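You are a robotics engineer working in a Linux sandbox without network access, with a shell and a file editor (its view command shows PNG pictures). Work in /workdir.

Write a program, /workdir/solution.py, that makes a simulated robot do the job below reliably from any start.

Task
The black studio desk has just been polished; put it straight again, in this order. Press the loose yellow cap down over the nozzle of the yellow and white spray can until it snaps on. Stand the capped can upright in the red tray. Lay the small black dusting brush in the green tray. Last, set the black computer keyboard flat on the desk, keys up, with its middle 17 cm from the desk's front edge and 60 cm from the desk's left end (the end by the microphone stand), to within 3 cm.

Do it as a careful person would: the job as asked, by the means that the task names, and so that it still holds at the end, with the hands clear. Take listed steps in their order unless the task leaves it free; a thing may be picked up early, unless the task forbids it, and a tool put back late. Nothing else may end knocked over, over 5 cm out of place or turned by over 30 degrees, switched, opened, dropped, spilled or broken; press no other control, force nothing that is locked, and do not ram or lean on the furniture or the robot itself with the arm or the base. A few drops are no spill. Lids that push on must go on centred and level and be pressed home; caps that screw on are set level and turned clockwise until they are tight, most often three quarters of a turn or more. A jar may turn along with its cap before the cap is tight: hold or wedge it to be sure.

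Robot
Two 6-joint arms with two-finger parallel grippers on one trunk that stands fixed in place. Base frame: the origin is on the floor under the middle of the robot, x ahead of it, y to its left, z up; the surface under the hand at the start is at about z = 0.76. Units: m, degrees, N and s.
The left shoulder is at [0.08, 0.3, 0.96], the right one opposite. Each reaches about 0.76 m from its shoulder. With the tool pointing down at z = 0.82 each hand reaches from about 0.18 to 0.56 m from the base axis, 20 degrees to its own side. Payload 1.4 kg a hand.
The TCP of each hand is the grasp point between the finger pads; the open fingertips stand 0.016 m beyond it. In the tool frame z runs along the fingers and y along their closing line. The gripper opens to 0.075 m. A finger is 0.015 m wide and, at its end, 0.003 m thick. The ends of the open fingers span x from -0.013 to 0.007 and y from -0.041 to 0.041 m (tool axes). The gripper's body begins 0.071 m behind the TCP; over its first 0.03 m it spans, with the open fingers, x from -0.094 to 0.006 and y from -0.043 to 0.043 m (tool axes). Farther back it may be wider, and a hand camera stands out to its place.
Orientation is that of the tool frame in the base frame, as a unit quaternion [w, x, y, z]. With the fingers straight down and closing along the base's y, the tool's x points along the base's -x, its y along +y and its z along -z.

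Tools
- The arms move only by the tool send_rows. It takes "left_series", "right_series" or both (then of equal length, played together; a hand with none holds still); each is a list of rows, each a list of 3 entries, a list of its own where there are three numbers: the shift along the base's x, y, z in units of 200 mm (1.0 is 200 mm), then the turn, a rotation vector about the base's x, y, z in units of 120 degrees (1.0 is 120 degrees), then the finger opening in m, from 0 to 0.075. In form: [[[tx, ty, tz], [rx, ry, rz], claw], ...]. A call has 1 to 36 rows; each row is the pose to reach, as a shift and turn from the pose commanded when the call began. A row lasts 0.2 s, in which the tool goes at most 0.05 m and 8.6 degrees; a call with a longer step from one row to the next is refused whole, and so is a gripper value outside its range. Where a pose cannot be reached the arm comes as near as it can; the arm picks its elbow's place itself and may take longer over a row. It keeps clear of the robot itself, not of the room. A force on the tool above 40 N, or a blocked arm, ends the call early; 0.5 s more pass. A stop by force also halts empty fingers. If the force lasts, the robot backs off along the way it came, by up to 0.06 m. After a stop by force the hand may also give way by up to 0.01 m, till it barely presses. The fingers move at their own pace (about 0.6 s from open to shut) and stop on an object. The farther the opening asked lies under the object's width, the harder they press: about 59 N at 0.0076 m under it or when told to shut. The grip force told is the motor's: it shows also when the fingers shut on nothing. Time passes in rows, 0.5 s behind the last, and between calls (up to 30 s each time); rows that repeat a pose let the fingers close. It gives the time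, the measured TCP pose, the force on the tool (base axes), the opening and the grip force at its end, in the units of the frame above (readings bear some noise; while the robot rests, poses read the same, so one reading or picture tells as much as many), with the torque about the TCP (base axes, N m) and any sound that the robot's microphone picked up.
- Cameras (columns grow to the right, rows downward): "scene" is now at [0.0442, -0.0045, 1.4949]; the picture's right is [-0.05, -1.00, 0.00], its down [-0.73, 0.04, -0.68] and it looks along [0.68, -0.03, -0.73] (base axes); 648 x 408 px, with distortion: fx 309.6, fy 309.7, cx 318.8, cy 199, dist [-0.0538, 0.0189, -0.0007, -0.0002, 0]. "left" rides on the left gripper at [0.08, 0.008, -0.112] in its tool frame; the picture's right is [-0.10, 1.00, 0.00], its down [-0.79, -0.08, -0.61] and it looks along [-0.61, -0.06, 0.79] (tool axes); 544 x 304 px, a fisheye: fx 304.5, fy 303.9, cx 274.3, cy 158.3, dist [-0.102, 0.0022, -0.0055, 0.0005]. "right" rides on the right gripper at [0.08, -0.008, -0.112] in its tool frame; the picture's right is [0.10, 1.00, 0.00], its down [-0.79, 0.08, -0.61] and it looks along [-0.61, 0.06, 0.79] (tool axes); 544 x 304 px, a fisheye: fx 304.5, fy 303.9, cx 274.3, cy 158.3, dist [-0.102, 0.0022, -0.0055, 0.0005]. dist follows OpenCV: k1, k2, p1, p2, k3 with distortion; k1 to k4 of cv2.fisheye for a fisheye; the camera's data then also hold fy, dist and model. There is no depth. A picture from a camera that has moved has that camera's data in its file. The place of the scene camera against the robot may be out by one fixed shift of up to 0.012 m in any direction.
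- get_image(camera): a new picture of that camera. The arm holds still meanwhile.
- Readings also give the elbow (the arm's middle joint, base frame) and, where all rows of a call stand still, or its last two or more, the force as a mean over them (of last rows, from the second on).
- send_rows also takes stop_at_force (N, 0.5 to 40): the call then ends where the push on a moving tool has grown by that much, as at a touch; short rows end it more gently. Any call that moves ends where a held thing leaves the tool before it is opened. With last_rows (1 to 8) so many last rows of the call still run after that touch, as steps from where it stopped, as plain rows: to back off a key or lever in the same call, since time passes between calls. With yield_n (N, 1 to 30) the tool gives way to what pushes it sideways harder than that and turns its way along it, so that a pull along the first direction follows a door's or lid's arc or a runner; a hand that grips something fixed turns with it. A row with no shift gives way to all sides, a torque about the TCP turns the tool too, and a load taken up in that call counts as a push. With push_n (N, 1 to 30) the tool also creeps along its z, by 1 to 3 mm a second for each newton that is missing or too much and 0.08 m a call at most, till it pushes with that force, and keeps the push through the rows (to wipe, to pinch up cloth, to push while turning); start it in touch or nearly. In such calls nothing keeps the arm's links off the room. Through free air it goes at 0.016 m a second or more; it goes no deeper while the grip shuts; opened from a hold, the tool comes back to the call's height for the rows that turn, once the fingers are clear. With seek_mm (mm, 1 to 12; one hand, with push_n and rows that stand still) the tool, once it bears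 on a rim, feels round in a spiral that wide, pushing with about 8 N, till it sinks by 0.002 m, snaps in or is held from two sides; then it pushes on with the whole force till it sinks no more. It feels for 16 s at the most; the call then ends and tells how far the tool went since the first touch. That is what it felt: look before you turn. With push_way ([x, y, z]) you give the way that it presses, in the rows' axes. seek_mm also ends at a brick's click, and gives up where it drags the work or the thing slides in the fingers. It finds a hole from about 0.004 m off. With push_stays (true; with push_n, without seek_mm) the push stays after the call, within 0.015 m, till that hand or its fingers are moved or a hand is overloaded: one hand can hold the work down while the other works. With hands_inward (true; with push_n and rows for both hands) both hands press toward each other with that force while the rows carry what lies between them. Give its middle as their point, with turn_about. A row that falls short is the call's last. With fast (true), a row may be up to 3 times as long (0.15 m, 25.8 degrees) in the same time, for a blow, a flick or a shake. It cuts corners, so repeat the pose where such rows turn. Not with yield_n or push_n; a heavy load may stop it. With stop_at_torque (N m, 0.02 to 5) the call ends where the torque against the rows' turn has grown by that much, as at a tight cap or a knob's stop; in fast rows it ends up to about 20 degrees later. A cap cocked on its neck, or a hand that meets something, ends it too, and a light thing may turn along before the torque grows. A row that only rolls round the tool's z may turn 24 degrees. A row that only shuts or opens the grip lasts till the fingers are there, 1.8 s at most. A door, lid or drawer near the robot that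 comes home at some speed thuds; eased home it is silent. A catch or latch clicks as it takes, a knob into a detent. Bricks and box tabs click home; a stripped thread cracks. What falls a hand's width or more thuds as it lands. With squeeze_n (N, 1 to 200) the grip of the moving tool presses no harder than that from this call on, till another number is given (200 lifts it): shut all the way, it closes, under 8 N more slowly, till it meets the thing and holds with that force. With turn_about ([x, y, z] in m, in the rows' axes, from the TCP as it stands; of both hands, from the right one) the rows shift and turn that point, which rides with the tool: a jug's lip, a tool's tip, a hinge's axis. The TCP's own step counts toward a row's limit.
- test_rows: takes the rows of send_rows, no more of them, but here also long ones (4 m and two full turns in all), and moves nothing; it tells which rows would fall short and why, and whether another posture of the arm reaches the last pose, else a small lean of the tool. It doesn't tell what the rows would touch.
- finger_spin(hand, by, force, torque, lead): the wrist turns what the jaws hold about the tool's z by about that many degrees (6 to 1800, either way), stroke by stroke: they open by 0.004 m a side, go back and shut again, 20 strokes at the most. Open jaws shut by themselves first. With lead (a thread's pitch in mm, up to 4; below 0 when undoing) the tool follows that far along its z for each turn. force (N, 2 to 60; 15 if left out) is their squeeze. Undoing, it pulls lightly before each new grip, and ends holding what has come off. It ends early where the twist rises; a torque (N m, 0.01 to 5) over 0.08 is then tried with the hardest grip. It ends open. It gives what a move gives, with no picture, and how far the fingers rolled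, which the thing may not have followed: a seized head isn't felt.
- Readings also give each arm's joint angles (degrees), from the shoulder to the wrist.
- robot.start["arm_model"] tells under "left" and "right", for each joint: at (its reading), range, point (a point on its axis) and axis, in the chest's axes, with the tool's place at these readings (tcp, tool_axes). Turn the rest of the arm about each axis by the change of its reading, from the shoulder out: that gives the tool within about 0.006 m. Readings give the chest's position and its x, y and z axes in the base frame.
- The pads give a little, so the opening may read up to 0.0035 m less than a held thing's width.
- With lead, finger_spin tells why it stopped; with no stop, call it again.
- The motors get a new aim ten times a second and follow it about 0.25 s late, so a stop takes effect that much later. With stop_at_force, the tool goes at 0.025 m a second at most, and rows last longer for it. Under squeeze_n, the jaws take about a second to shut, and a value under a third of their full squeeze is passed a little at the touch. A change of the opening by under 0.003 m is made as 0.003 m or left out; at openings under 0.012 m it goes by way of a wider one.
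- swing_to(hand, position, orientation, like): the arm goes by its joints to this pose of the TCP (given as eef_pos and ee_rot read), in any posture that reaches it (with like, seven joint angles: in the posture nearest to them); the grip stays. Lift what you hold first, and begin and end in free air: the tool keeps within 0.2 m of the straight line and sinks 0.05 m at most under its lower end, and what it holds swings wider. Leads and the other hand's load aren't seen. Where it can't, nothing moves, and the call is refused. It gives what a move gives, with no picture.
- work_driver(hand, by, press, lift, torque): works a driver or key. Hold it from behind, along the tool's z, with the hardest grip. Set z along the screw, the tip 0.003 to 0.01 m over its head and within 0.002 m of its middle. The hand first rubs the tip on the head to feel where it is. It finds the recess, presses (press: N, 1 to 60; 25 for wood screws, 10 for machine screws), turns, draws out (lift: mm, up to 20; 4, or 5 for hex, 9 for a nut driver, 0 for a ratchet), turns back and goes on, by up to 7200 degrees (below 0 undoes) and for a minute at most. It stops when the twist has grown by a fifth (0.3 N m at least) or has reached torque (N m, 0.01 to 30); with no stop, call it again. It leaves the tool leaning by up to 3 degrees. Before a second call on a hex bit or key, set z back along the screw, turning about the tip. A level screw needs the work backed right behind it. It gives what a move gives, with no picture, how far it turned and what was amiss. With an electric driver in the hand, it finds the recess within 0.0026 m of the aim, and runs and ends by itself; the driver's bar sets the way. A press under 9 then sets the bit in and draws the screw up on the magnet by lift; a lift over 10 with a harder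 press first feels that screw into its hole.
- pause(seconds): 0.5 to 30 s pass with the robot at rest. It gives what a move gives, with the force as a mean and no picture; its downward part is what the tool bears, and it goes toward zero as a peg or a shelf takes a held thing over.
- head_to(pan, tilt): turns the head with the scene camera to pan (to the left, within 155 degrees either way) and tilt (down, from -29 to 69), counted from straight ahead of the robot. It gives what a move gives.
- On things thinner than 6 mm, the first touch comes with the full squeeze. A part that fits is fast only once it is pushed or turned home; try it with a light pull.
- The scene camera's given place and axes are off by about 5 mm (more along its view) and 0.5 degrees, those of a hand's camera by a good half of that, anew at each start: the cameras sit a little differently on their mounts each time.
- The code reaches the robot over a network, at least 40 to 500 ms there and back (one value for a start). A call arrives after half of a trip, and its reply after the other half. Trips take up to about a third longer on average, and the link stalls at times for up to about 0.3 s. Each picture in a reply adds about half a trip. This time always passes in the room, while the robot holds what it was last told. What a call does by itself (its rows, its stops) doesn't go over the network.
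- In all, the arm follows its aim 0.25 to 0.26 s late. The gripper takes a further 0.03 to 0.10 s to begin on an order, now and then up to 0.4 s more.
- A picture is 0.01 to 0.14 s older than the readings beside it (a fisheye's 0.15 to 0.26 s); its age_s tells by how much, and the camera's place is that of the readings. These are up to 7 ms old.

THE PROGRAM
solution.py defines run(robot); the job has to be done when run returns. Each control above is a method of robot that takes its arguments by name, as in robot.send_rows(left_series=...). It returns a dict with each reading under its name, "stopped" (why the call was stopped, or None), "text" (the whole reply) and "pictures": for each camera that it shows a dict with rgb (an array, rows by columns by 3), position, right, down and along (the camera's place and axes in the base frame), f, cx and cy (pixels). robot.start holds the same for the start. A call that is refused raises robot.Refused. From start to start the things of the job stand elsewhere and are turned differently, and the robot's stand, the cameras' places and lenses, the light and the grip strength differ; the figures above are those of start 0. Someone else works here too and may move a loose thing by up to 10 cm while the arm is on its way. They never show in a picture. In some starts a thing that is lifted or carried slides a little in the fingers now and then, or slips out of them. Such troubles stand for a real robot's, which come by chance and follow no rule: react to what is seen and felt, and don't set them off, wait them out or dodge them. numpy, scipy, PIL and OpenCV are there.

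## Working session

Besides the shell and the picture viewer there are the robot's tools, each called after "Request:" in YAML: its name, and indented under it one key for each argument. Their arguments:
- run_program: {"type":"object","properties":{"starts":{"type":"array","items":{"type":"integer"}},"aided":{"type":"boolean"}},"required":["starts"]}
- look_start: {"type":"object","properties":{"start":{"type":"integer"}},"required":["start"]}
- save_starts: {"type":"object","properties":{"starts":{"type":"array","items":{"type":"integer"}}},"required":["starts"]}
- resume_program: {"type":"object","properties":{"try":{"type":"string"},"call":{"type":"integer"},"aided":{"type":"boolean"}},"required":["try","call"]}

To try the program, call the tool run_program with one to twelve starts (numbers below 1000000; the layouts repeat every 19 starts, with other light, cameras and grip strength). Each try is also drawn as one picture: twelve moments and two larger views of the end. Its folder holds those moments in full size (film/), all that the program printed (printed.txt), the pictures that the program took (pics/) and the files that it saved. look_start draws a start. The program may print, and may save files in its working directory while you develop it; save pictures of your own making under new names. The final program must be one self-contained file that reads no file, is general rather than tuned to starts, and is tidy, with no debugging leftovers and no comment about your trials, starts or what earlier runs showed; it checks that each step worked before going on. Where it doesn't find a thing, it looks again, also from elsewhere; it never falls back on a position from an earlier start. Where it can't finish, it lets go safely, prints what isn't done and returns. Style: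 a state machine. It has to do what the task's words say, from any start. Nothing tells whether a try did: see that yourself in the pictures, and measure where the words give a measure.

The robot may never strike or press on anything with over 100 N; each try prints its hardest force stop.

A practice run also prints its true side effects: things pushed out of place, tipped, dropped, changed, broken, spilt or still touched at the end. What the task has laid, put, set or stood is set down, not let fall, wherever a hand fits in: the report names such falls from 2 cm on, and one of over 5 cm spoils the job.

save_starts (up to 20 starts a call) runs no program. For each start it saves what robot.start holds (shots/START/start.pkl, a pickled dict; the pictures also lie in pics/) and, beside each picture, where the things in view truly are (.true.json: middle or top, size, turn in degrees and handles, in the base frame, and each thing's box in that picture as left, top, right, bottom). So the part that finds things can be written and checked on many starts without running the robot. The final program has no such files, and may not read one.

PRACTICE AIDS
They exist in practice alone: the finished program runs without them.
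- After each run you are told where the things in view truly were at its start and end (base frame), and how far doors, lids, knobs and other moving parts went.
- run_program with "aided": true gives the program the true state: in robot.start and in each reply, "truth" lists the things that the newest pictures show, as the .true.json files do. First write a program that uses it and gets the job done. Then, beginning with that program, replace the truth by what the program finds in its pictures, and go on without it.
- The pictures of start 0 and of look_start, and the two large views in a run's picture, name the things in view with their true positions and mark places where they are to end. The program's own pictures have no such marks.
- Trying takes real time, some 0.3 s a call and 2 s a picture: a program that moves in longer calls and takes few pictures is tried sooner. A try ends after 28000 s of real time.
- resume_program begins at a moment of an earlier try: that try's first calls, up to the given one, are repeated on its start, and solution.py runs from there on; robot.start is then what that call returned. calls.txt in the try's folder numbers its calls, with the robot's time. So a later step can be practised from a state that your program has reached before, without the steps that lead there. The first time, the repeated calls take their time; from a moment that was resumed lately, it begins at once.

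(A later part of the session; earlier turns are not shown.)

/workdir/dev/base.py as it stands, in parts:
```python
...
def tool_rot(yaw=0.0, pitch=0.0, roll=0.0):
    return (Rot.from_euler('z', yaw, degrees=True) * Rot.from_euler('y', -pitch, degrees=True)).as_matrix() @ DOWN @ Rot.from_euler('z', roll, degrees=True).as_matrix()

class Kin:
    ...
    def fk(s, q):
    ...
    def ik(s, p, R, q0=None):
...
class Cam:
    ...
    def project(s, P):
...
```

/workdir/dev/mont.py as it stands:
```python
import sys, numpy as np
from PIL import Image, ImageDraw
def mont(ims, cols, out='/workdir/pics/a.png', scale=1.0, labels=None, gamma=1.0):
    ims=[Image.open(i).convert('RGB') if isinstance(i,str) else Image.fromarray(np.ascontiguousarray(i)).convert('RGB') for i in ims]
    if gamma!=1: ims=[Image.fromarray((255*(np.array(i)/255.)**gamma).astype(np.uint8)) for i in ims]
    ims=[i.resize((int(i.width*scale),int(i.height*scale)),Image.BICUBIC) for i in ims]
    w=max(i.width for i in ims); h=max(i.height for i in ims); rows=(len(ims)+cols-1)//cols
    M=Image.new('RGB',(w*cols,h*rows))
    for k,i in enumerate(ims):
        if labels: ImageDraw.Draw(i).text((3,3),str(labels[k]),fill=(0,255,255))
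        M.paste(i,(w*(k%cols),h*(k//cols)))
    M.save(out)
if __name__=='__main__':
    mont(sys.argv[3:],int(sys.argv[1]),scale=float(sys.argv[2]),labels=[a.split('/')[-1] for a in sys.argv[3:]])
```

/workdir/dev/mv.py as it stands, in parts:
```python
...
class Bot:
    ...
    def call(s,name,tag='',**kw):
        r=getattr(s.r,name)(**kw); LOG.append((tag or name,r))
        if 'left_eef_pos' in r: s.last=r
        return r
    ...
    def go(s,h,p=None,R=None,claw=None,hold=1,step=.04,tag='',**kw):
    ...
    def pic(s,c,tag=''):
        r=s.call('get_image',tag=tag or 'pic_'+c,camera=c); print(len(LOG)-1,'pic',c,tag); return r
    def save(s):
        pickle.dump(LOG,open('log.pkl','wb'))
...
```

View /workdir/pics/b.png

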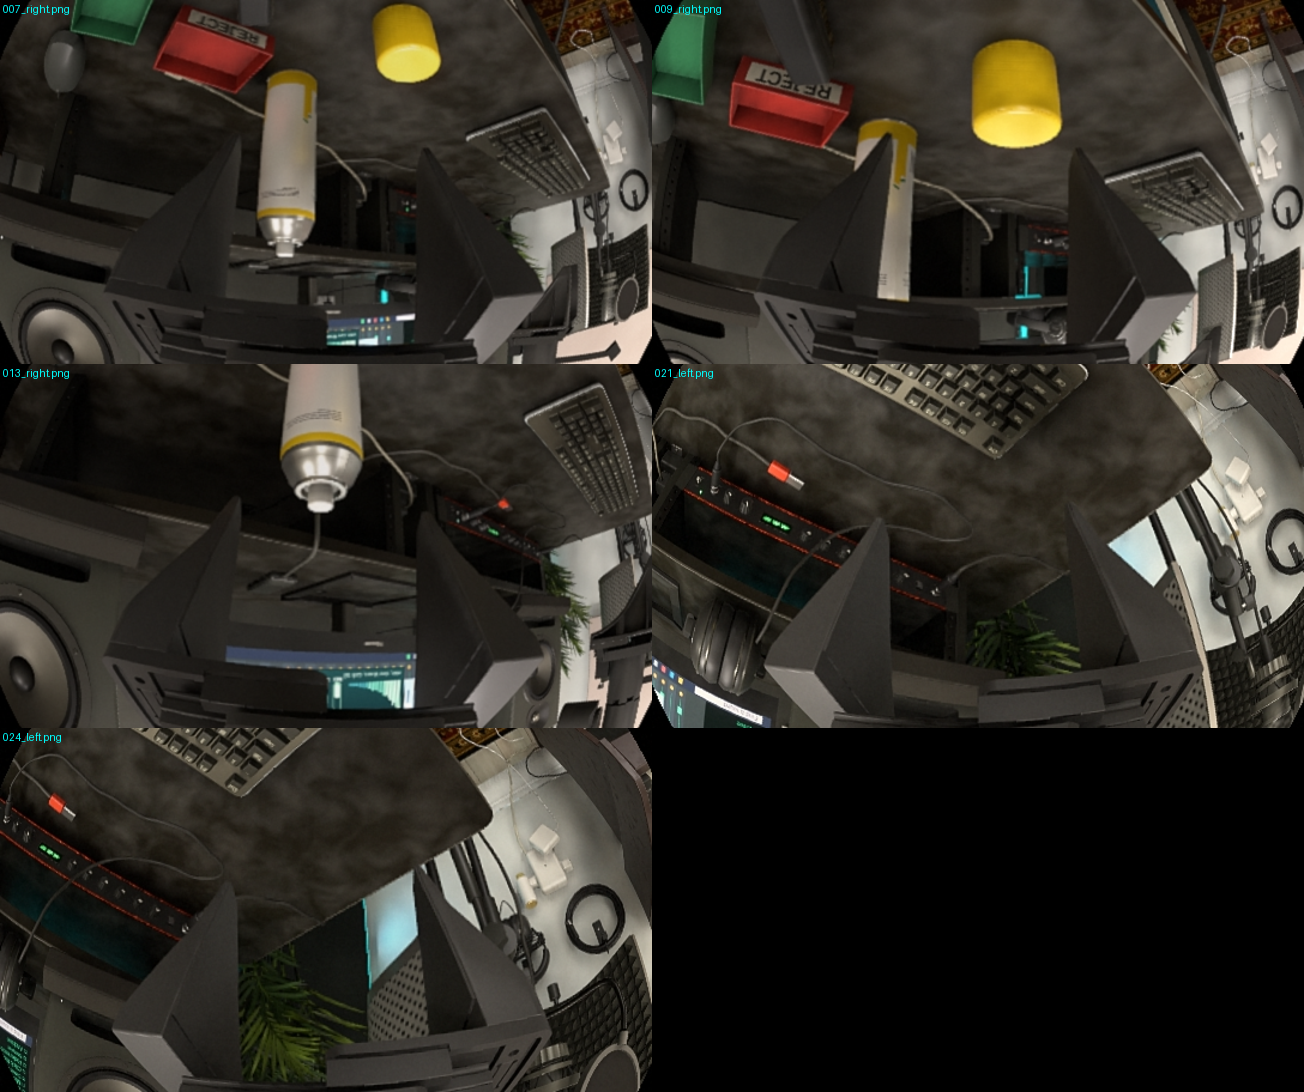

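View /workdir/pics/a.png

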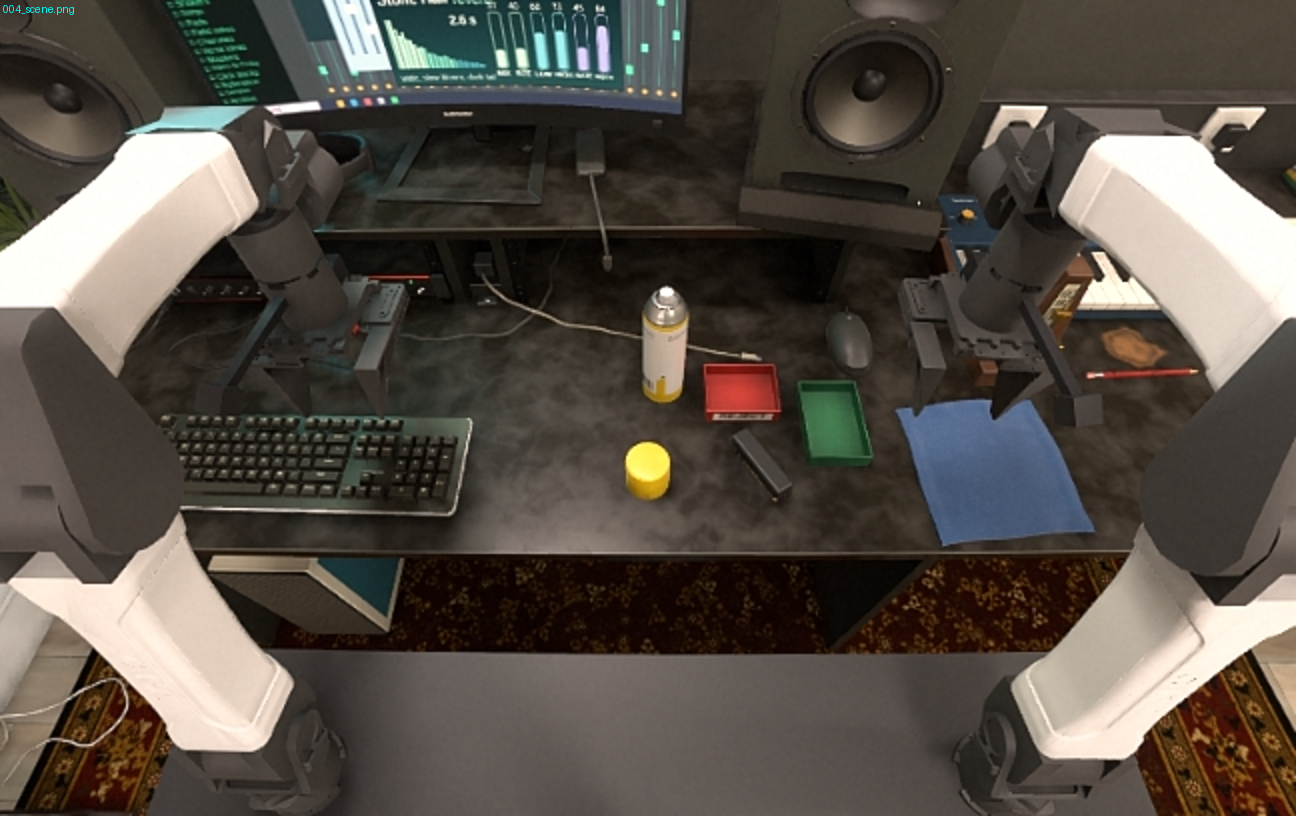

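```bash
cd /workdir/dev; cat > t2.py <<'EOF'
from base import *
from mont import mont
L=pickle.load(open('../runs/002_start0/log.pkl','rb'))
def circ(c,r,z): 
    a=np.linspace(0,2*np.pi,40); return np.c_[c[0]+r*np.cos(a),c[1]+r*np.sin(a),np.full(40,z)]
def rect(c,sx,sy,z): return np.array([[c[0]+a*sx/2,c[1]+b*sy/2,z] for a,b in [(1,1),(1,-1),(-1,-1),(-1,1),(1,1)]])
def dense(P): return np.concatenate([np.linspace(P[i],P[i+1],10) for i in range(len(P)-1)])
ims=[]
for i,cn in [(7,'right'),(13,'right'),(4,'scene'),(20,'left')]:
    c=Cam(L[i][1]['pictures'][cn]); S=2
    im=cv2.resize(c.rgb,None,fx=S,fy=S,interpolation=cv2.INTER_CUBIC)
    for P in [circ((.547,-.022),.0285,.76),circ((.547,-.022),.0285,.92),circ((.547,-.022),.006,.955),dense(rect((.53,-.13),.072,.092,.763)),dense(rect((.48,-.25),.112,.072,.763)),dense(np.array([[.3,-.4,.76],[.3,.3,.76],[.3,.905,.76],[.7,.905,.76]])),dense(rect((.418,.46),.142,.442,.776))]:
        cv2.polylines(im,[((c.project(P)+.5)*S-.5).round().astype(np.int32)],False,(0,255,255),1)
    ims.append(im if cn!='scene' else im[200:700,100:1188])
mont(ims,2,scale=.8)
EOF
python3 t2.py
```

```text
(no output)
```

View /workdir/pics/a.png

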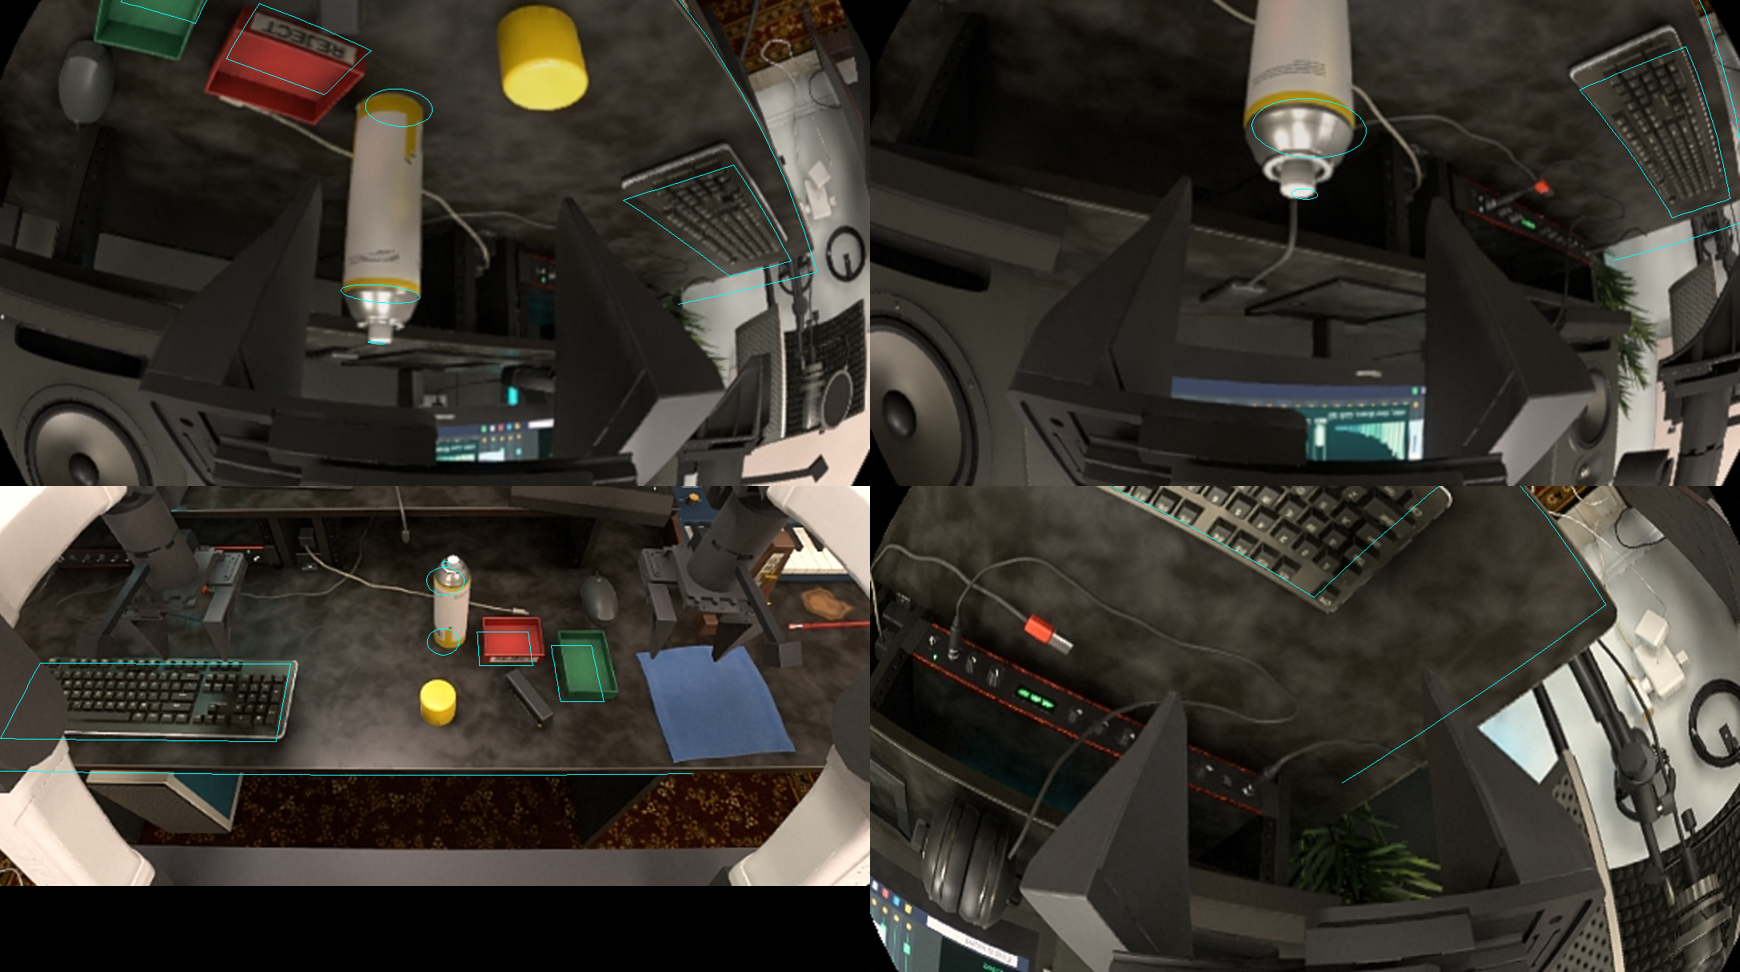

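```bash
cd /workdir/dev; cat > t3.py <<'EOF'
from base import *
d=pickle.load(open('../shots/0/start.pkl','rb'))
K=Kin(d['arm_model']['left'],np.array(d['chest position']))
for p,pt in [((.2,.3,.88),0),((.17,.3,.86),-10),((.2,.3,.86),-15),((.22,.3,.84),0),((.18,.3,.84),-20),((.25,.3,.9),0)]:
    q,e=K.ik(np.array(p),tool_rot(0,pt)); print(p,pt,q.round(0),round(e,4),K.fk(q)[3][[2,3]].round(3).tolist())
EOF
python3 t3.py
cat > e1.py <<'EOF'
def run(robot):
    b=Bot(robot)
    b.go('right',[.2,-.3,.88],tool_rot(0,0))
    b.go('left',[.2,.3,.88],tool_rot(0,0))
    b.call('head_to',pan=0,tilt=55); b.pic('scene')
    b.call('head_to',pan=-15,tilt=55); b.pic('scene')
    b.call('head_to',pan=35,tilt=50); b.pic('scene')
    b.call('head_to',pan=55,tilt=42); b.pic('scene')
    b.call('head_to',pan=0,tilt=55)
    b.go('right',[.3,-.25,.95],tool_rot(10,10)); b.pic('right')
    b.go('right',[.36,-.15,.95],tool_rot(25,15)); b.pic('right')
    b.go('right',[.36,-.06,.88],tool_rot(35,20)); b.pic('right')
    b.go('right',[.36,-.04,.82],tool_rot(40,35)); b.pic('right')
    b.go('right',[.42,-.09,.92],tool_rot(30,40)); b.pic('right')
    b.go('right',[.48,-.06,.94],tool_rot(30,45)); b.pic('right')
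    b.go('right',[.48,-.06,1.0],tool_rot(30,35))
    b.go('right',[.53,-.03,.99],tool_rot(30,35)); b.pic('right'); b.pic('scene')
    b.go('right',[.45,-.2,1.0],tool_rot(15,15))
    b.go('right',[.48,-.2,.9],tool_rot(15,10)); b.pic('right')
    b.go('right',[.48,-.25,.85],tool_rot(0,0)); b.pic('right')
    b.go('right',[.41,-.145,.88],tool_rot(31,0)); b.pic('right')
    b.go('right',[.36,-.2,.84],tool_rot(0,20)); b.pic('right')
    b.go('right',[.36,-.3,.85],tool_rot(90,10)); b.pic('right')
    b.go('right',[.2,-.3,.88],tool_rot(0,0))
    b.go('left',[.3,.3,.92],tool_rot(0,0))
    b.go('left',[.35,.12,.9],tool_rot(-40,20)); b.pic('left')
    b.go('left',[.42,.1,.92],tool_rot(-40,45)); b.pic('left')
    b.go('left',[.3,.4,.85],tool_rot(0,10)); b.pic('left')
    b.go('left',[.3,.25,.82],tool_rot(0,25)); b.pic('left')
    b.save()
EOF
cat base.py mv.py e1.py > ../solution.py
```

```text
(0.2, 0.3, 0.88) 0 [  0. -15. 141.  54.  90.   0.] 0.0 [[0.01, 0.3, 1.215], [0.244, 0.3, 1.12]]
(0.17, 0.3, 0.86) -10 [  0.  -9. 144.  55.  90.   0.] 0.0 [[0.04, 0.3, 1.221], [0.255, 0.3, 1.089]]
(0.2, 0.3, 0.86) -15 [  0.   4. 135.  57.  90.   0.] 0.0 [[0.097, 0.3, 1.224], [0.305, 0.3, 1.081]]
(0.22, 0.3, 0.84) 0 [  0.  -5. 143.  42.  90.   0.] 0.0002 [[0.056, 0.3, 1.223], [0.264, 0.3, 1.08]]
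(0.18, 0.3, 0.84) -20 [  0.   8. 138.  54.  90.   0.] 0.0001 [[0.118, 0.3, 1.221], [0.304, 0.3, 1.051]]
(0.25, 0.3, 0.9) 0 [  0.  -5. 128.  57.  90.   0.] 0.0001 [[0.056, 0.3, 1.223], [0.294, 0.3, 1.14]]
```

Request:
run_program:
  starts: [0]
  aided: true

```text
start 0: the program ran to its end; ended at 46 s after 48 calls; force stops 0; side effects: none; picture: runs/003_start0/film.png
truly, at the start (base frame, m): furniture polish can middle [0.547, -0.022, 0.857], turned 81.0 degrees; reject tray top [0.53, -0.13, 0.763], turned -90.0 degrees; dusting brush middle [0.413, -0.145, 0.777], turned -149.0 degrees; tested tray top [0.48, -0.25, 0.763], turned 0.0 degrees; computer keyboard middle [0.418, 0.46, 0.768], turned -91.0 degrees; studio desk middle [0.71, -0.522, 0.384], turned -90.0 degrees; keypad five key middle [0.406, 0.297, 0.784], slid to -0.0 (shut 0.0, open 0.004); keypad two key middle [0.387, 0.297, 0.784], slid to -0.0 (shut 0.0, open 0.004); keypad six key middle [0.405, 0.278, 0.784], slid to -0.0 (shut 0.0, open 0.004); keypad four key middle [0.406, 0.315, 0.784], slid to -0.0 (shut 0.0, open 0.004); keypad three key middle [0.387, 0.278, 0.784], slid to -0.0 (shut 0.0, open 0.004); keypad one key middle [0.387, 0.315, 0.784], slid to -0.0 (shut 0.0, open 0.004); keypad eight key middle [0.424, 0.296, 0.784], slid to -0.0 (shut 0.0, open 0.004); keypad zero key middle [0.368, 0.306, 0.784], slid to -0.0 (shut 0.0, open 0.004); keypad nine key middle [0.424, 0.278, 0.784], slid to -0.0 (shut 0.0, open 0.004); keypad seven key middle [0.425, 0.315, 0.784], slid to -0.0 (shut 0.0, open 0.004)
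truly, at the end (base frame, m): furniture polish can middle [0.547, -0.022, 0.857], turned 81.0 degrees; reject tray top [0.53, -0.13, 0.763], turned -90.0 degrees; dusting brush middle [0.413, -0.145, 0.777], turned -149.0 degrees; tested tray top [0.48, -0.25, 0.763], turned 0.0 degrees; computer keyboard middle [0.418, 0.46, 0.768], turned -91.0 degrees; studio desk middle [0.71, -0.522, 0.384], turned -90.0 degrees; keypad period key middle [0.368, 0.278, 0.784], slid to -0.0 (shut 0.0, open 0.004); keypad enter key middle [0.377, 0.26, 0.784], slid to -0.0 (shut 0.0, open 0.004); keypad three key middle [0.387, 0.278, 0.784], slid to -0.0 (shut 0.0, open 0.004); keypad zero key middle [0.368, 0.306, 0.784], slid to -0.0 (shut 0.0, open 0.004); keypad two key middle [0.387, 0.297, 0.784], slid to -0.0 (shut 0.0, open 0.004); keypad six key middle [0.405, 0.278, 0.784], slid to -0.0 (shut 0.0, open 0.004); keypad one key middle [0.387, 0.315, 0.784], slid to -0.0 (shut 0.0, open 0.004); keypad plus key middle [0.414, 0.259, 0.784], slid to -0.0 (shut 0.0, open 0.004); keypad five key middle [0.406, 0.297, 0.784], slid to -0.0 (shut 0.0, open 0.004); right key middle [0.369, 0.339, 0.784], slid to -0.0 (shut 0.0, open 0.004)
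truly, parts that move: keypad five key slides from 0 (shut) to 4 (open) mm: -0 at the start, -0 to -0 on the way, -0 at the end; keypad two key slides from 0 (shut) to 4 (open) mm: -0 at the start, -0 to -0 on the way, -0 at the end; keypad six key slides from 0 (shut) to 4 (open) mm: -0 at the start, -0 to -0 on the way, -0 at the end; keypad four key slides from 0 (shut) to 4 (open) mm: -0 at the start, -0 to -0 on the way, -0 at the end; keypad three key slides from 0 (shut) to 4 (open) mm: -0 at the start, -0 to -0 on the way, -0 at the end; keypad one key slides from 0 (shut) to 4 (open) mm: -0 at the start, -0 to -0 on the way, -0 at the end; keypad eight key slides from 0 (shut) to 4 (open) mm: -0 at the start, -0 to -0 on the way, -0 at the end; keypad zero key slides from 0 (shut) to 4 (open) mm: -0 at the start, -0 to -0 on the way, -0 at the end
c right 
18  right t 16.4 at [ 0.3858 -0.0413  0.8229] err mm [25.8 -1.3  2.9] deg [-0.1 -0.3 -0.5] F [1.1, 0.6, -0.3] w 0.0751 0.1 stop None []
19 pic right 
20  right t 18.1 at [ 0.4409 -0.0901  0.9168] err mm [20.9 -0.1 -3.2] deg [-0.6  0.6  0.1] F [-1.4, 0.1, -2.3] w 0.0751 0.1 stop None []
21 pic right 
22  right t 19.3 at [ 0.5012 -0.0594  0.9451] err mm [21.2  0.6  5.1] deg [-0.1 -0.2  0. ] F [-5.0, -1.5, -0.8] w 0.0751 0.0 stop None []
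23 pic right 
24  right t 20.6 at [ 0.5032 -0.0569  1.0062] err mm [23.2  3.1  6.2] deg [ 0.3 -0.6  0.3] F [-7.8, -4.5, -4.2] w 0.0751 0.1 stop None []
25  right t 21.7 at [ 0.5532 -0.0292  0.9944] err mm [23.2  0.8  4.4] deg [ 0.2 -0.4  0.3] F [-5.1, -3.6, -1.5] w 0.0751 0.0 stop None []
26 pic right 
27 pic scene 
28  right t 23.7 at [ 0.4711 -0.1961  0.9942] err mm [21.1  3.9 -5.8] deg [-0.   0.2 -0. ] F [2.4, 0.4, -0.8] w 0.0751 0.0 stop None []
29  right t 25.0 at [ 0.4989 -0.1984  0.9027] err mm [18.9  1.6  2.7] deg [-0.1  0.5 -0.1] F [-6.2, -0.7, -1.1] w 0.0751 0.0 stop None []
30 pic right 
31  right t 26.5 at [ 0.5041 -0.247   0.855 ] err mm [24.1  3.   5. ] deg [ 0.2 -0.6  0.3] F [-4.4, -0.9, 0.4] w 0.0751 0.0 stop None []
32 pic right 
33  right t 28.3 at [ 0.4289 -0.1432  0.8771] err mm [18.9  1.8 -2.9] deg [-0.2  0.7 -0.3] F [0.1, -0.4, -0.6] w 0.0751 0.0 stop None []
34 pic right 
35  right t 30.1 at [ 0.3812 -0.1977  0.8402] err mm [21.2  2.3  0.2] deg [-0.2  0.5  0.5] F [3.7, 1.2, -0.6] w 0.0751 0.0 stop None []
36 pic right 
37  right t 33.6 at [ 0.3818 -0.2983  0.8513] err mm [21.8  1.7  1.3] deg [ 0.2 -0.3 -0. ] F [-2.6, 1.1, 0.7] w 0.0751 0.0 stop None []
38 pic right 
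39  right t 37.0 at [ 0.225  -0.2966  0.8822] err mm [25.   3.4  2.2] deg [ 0.2 -0.1  0.9] F [2.3, 1.5, 0.9] w 0.0751 0.0 stop None []
40  left t 38.4 at [0.3216 0.298  0.9218] err mm [21.6 -2.   1.8] deg [-0.1 -0.5 -0.3] F [-4.7, 0.0, -1.2] w 0.0751 0.0 stop None []
41  left t 40.4 at [0.3674 0.1206 0.8993] err mm [17.4  0.6 -0.7] deg [0.3 0.3 0.5] F [-2.5, 1.9, 0.8] w 0.0751 0.1 stop None []
42 pic left 
43  left t 42.0 at [0.4408 0.1004 0.9158] err mm [20.8  0.4 -4.2] deg [0.7 0.3 0.1] F [2.0, -1.2, -0.4] w 0.0751 0.0 stop None []
44 pic left 
45  left t 44.6 at [0.3212 0.3979 0.8505] err mm [21.2 -2.1  0.5] deg [-0.3 -0.6 -0.4] F [-3.6, -1.3, 0.1] w 0.0751 0.0 stop None []
46 pic left 
47  left t 46.3 at [0.3204 0.2474 0.819 ] err mm [20.4 -2.6 -1. ] deg [-0.2  0.6 -0.2] F [3.5, 0.1, -0.9] w 0.0751 0.1 stop None []
48 pic left
```

```bash
cd /workdir; head -18 runs/003_start0/printed.txt | cut -c1-200; python3 -c "
import pickle
L=pickle.load(open('runs/003_start0/log.pkl','rb'))
print([l for l in L[1][1]['text'].split('\n') if 'left' not in l]); print(list(L[1][1].keys()))
print([(i,list(r['pictures'])) for i,(t,r) in enumerate(L) if r.get('pictures')])
"; ls runs/003_start0/pics/*.png | tr '\n' ' '; P=runs/003_start0/pics; python3 dev/mont.py 2 1 $(ls $P/*scene.png | sed -n 2,7p)
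```

```text
1  right t 1.6 at [ 0.2237 -0.2988  0.8792] err mm [23.7  1.2 -0.8] deg [-0.2  0.   0.2] F [2.2, 1.1, 0.7] w 0.0751 0.1 stop None []
2  left t 3.1 at [0.2233 0.2983 0.8809] err mm [23.3 -1.7  0.9] deg [-0.2  0.1 -0.3] F [3.5, -0.9, 0.2] w 0.0751 0.1 stop None []
4 pic scene 
6 pic scene 
8 pic scene 
10 pic scene 
12  right t 12.1 at [ 0.3197 -0.2487  0.9512] err mm [19.7  1.3  1.2] deg [0.  0.2 0.1] F [-1.3, -0.9, -0.3] w 0.0751 0.1 stop None []
13 pic right 
14  right t 13.6 at [ 0.3799 -0.1498  0.9515] err mm [19.9  0.2  1.5] deg [ 0.  -0.1 -0.2] F [-4.8, -2.5, -2.3] w 0.0751 0.1 stop None []
15 pic right 
16  right t 15.0 at [ 0.3832 -0.0594  0.8889] err mm [23.2  0.6  8.9] deg [ 0.1 -0.3  0.2] F [-0.2, 0.0, 1.6] w 0.0751 0.0 stop None []
17 pic right 
18  right t 16.4 at [ 0.3858 -0.0413  0.8229] err mm [25.8 -1.3  2.9] deg [-0.1 -0.3 -0.5] F [1.1, 0.6, -0.3] w 0.0751 0.1 stop None []
19 pic right 
20  right t 18.1 at [ 0.4409 -0.0901  0.9168] err mm [20.9 -0.1 -3.2] deg [-0.6  0.6  0.1] F [-1.4, 0.1, -2.3] w 0.0751 0.1 stop None []
21 pic right 
22  right t 19.3 at [ 0.5012 -0.0594  0.9451] err mm [21.2  0.6  5.1] deg [-0.1 -0.2  0. ] F [-5.0, -1.5, -0.8] w 0.0751 0.0 stop None []
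23 pic right 
['time_s: 1.6', 'right_eef_pos: [0.2237, -0.2988, 0.8792]', 'right_ee_rot: [0.0, -0.002, 1.0, -0.002]', 'right_ft_force: [2.2, 1.1, 0.7]', 'right_ft_torque: [-0.04, 0.03, -0.05]', 'right_grip_width: 0.0751', 'right_grasp_force: 0.1', 'right_joint angles: [0.6, -9.5, 0.0, 136.8, 52.7, 90.2, 0.4]', 'right_elbow: [0.036, -0.3, 1.2199]', "right hand out of reach, approached as far as the arm can: row 5 (row 5: the arm would meet the robot's body; short by 0.022 m and 0.0 degrees)", "right joints allow a turn about the tool's z of: [120.0, -120.0]", 'chest position: [0.0, 0.0003, 0.9601]', 'chest axes: [[1.0, 0.0, 0.0], [0.0, 1.0, 0.0], [0.0, 0.0, 1.0]]', 'head pan, tilt: [-2.9, 46.9]']
['stopped', 'text', 'time_s', 'left_eef_pos', 'left_ee_rot', 'left_ft_force', 'left_ft_torque', 'left_grip_width', 'left_grasp_force', 'left_joint angles', 'left_elbow', 'right_eef_pos', 'right_ee_rot', 'right_ft_force', 'right_ft_torque', 'right_grip_width', 'right_grasp_force', 'right_joint angles', 'right_elbow', 'right hand out of reach, approached as far as the arm can', "right joints allow a turn about the tool's z of", 'chest position', 'chest axes', 'head pan, tilt', 'truth', 'pictures']
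[(0, ['scene', 'right', 'left']), (4, ['scene']), (6, ['scene']), (8, ['scene']), (10, ['scene']), (13, ['right']), (15, ['right']), (17, ['right']), (19, ['right']), (21, ['right']), (23, ['right']), (26, ['right']), (27, ['scene']), (30, ['right']), (32, ['right']), (34, ['right']), (36, ['right']), (38, ['right']), (42, ['left']), (44, ['left']), (46, ['left']), (48, ['left'])]
runs/003_start0/pics/000_left.png runs/003_start0/pics/000_right.png runs/003_start0/pics/000_scene.png runs/003_start0/pics/004_scene.png runs/003_start0/pics/006_scene.png runs/003_start0/pics/008_scene.png runs/003_start0/pics/010_scene.png runs/003_start0/pics/013_right.png runs/003_start0/pics/015_right.png runs/003_start0/pics/018_right.png runs/003_start0/pics/020_right.png runs/003_start0/pics/022_right.png runs/003_start0/pics/024_right.png runs/003_start0/pics/028_right.png runs/003_start0/pics/029_scene.png runs/003_start0/pics/032_right.png runs/003_start0/pics/034_right.png runs/003_start0/pics/037_right.png runs/003_start0/pics/039_right.png runs/003_start0/pics/042_right.png runs/003_start0/pics/047_left.png runs/003_start0/pics/049_left.png runs/003_start0/pics/051_left.png runs/003_start0/pics/054_left.png 
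```

View /workdir/pics/a.png

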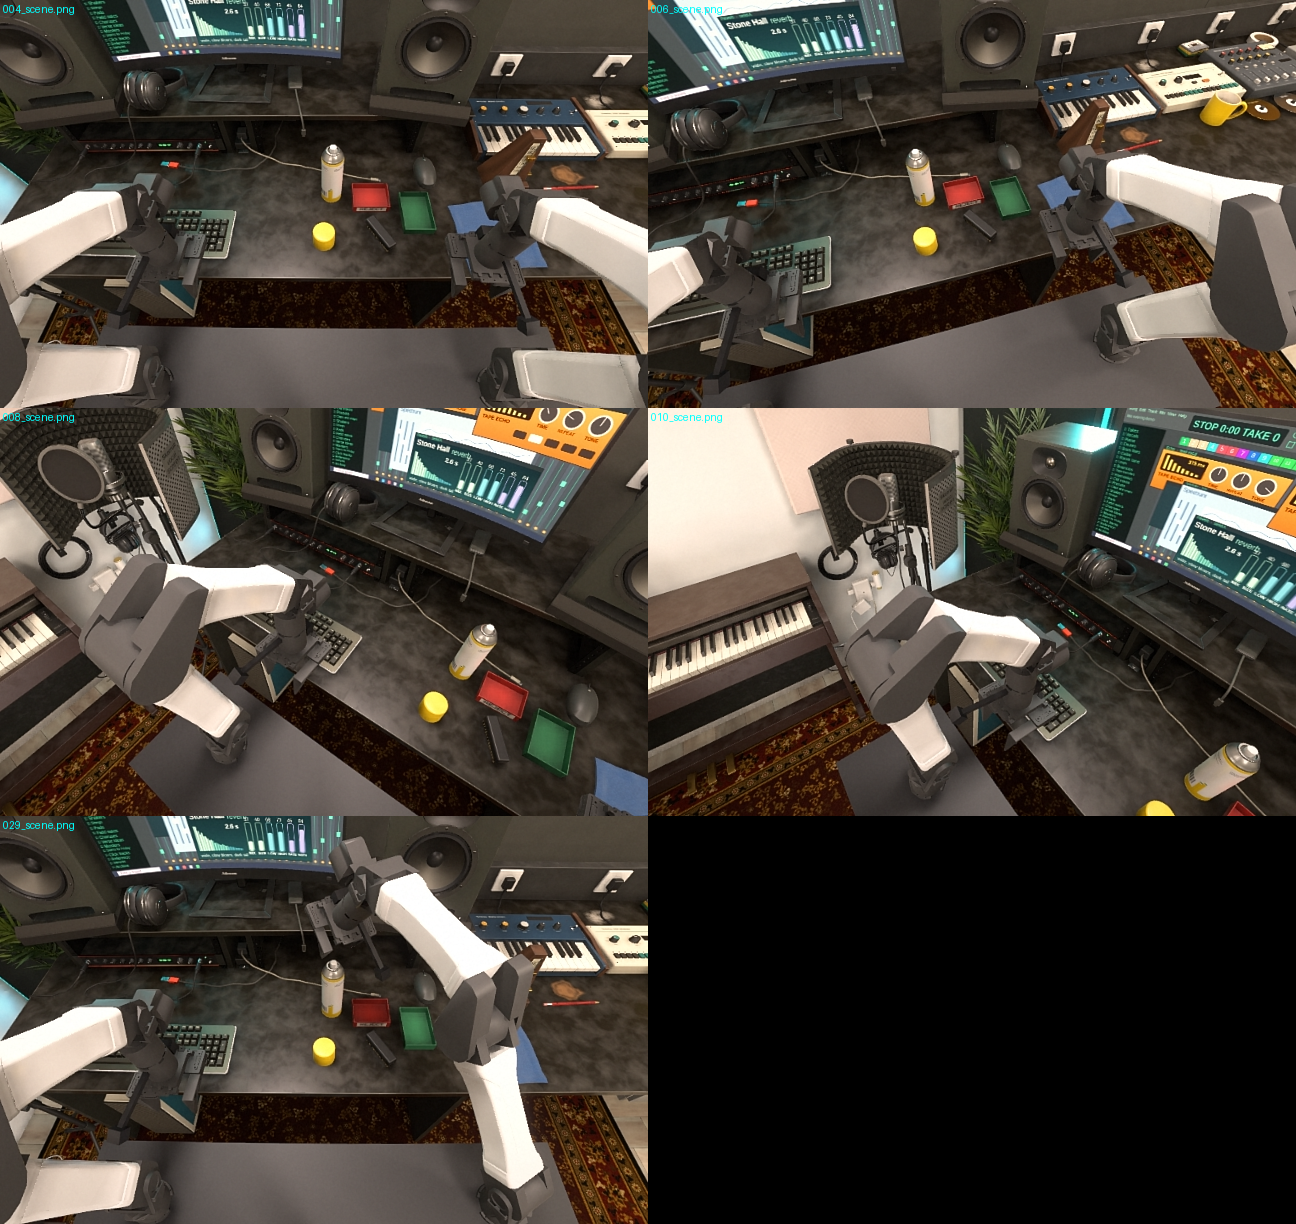

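```bash
cd /workdir; P=runs/003_start0/pics; python3 dev/mont.py 3 0.9 $(ls $P/*right.png | tail -n +2) $(ls $P/*left.png | tail -n +2 | head -3)
```

```text
(no output)
```

View /workdir/pics/a.png

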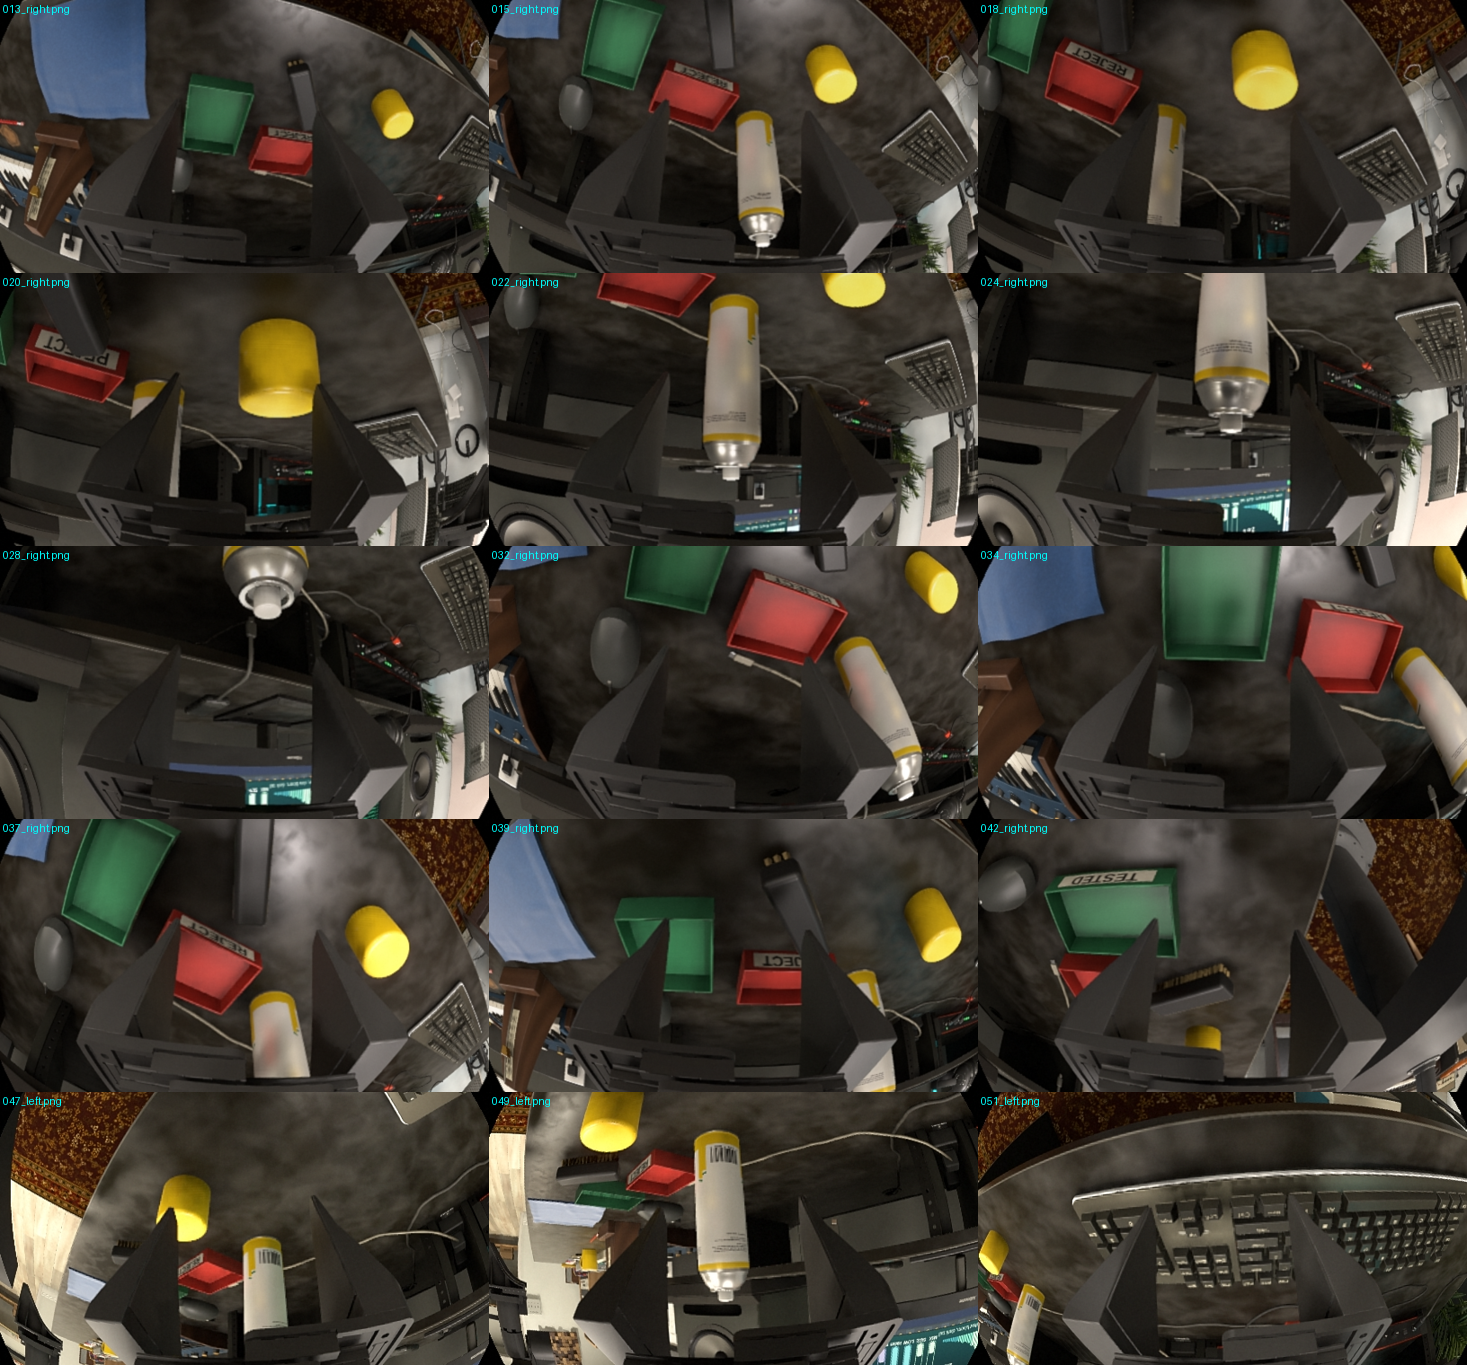

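```bash
cd /workdir/dev; cat > t4.py <<'EOF'
from base import *
from mont import mont
L=pickle.load(open('../runs/003_start0/log.pkl','rb'))
def side(c,xy,z0,z1,w,res=.00015):
    d=np.array(xy)-c.pos[:2]; d/=np.linalg.norm(d); n=np.array([d[1],-d[0]])
    us=np.arange(-w,w,res); zs=np.arange(z1,z0,-res); U,Z=np.meshgrid(us,zs)
    P=np.stack([xy[0]+U*n[0],xy[1]+U*n[1],Z],-1); uv=c.project(P).astype(np.float32)
    im=cv2.remap(c.rgb,uv[...,0],uv[...,1],cv2.INTER_CUBIC)
    for z in np.arange(np.ceil(z0*100)/100,z1,.01):
        y=int((z1-z)/res); cv2.line(im,(0,y),(25,y),(0,255,255)); cv2.putText(im,'%.2f'%z,(28,y+4),0,.4,(0,255,255))
    for u in np.arange(-.04,.041,.01):
        x=int((u+w)/res); cv2.line(im,(x,0),(x,12),(0,255,255))
    return im
ims=[side(Cam(L[23][1]['pictures']['right']),(.547,-.022),.89,.97,.04),side(Cam(L[26][1]['pictures']['right']),(.547,-.022),.89,.97,.04),side(Cam(L[19][1]['pictures']['right']),(.403,.0),.745,.835,.045)]
mont(ims,3,scale=.85)
EOF
python3 t4.py
```

```text
(no output)
```

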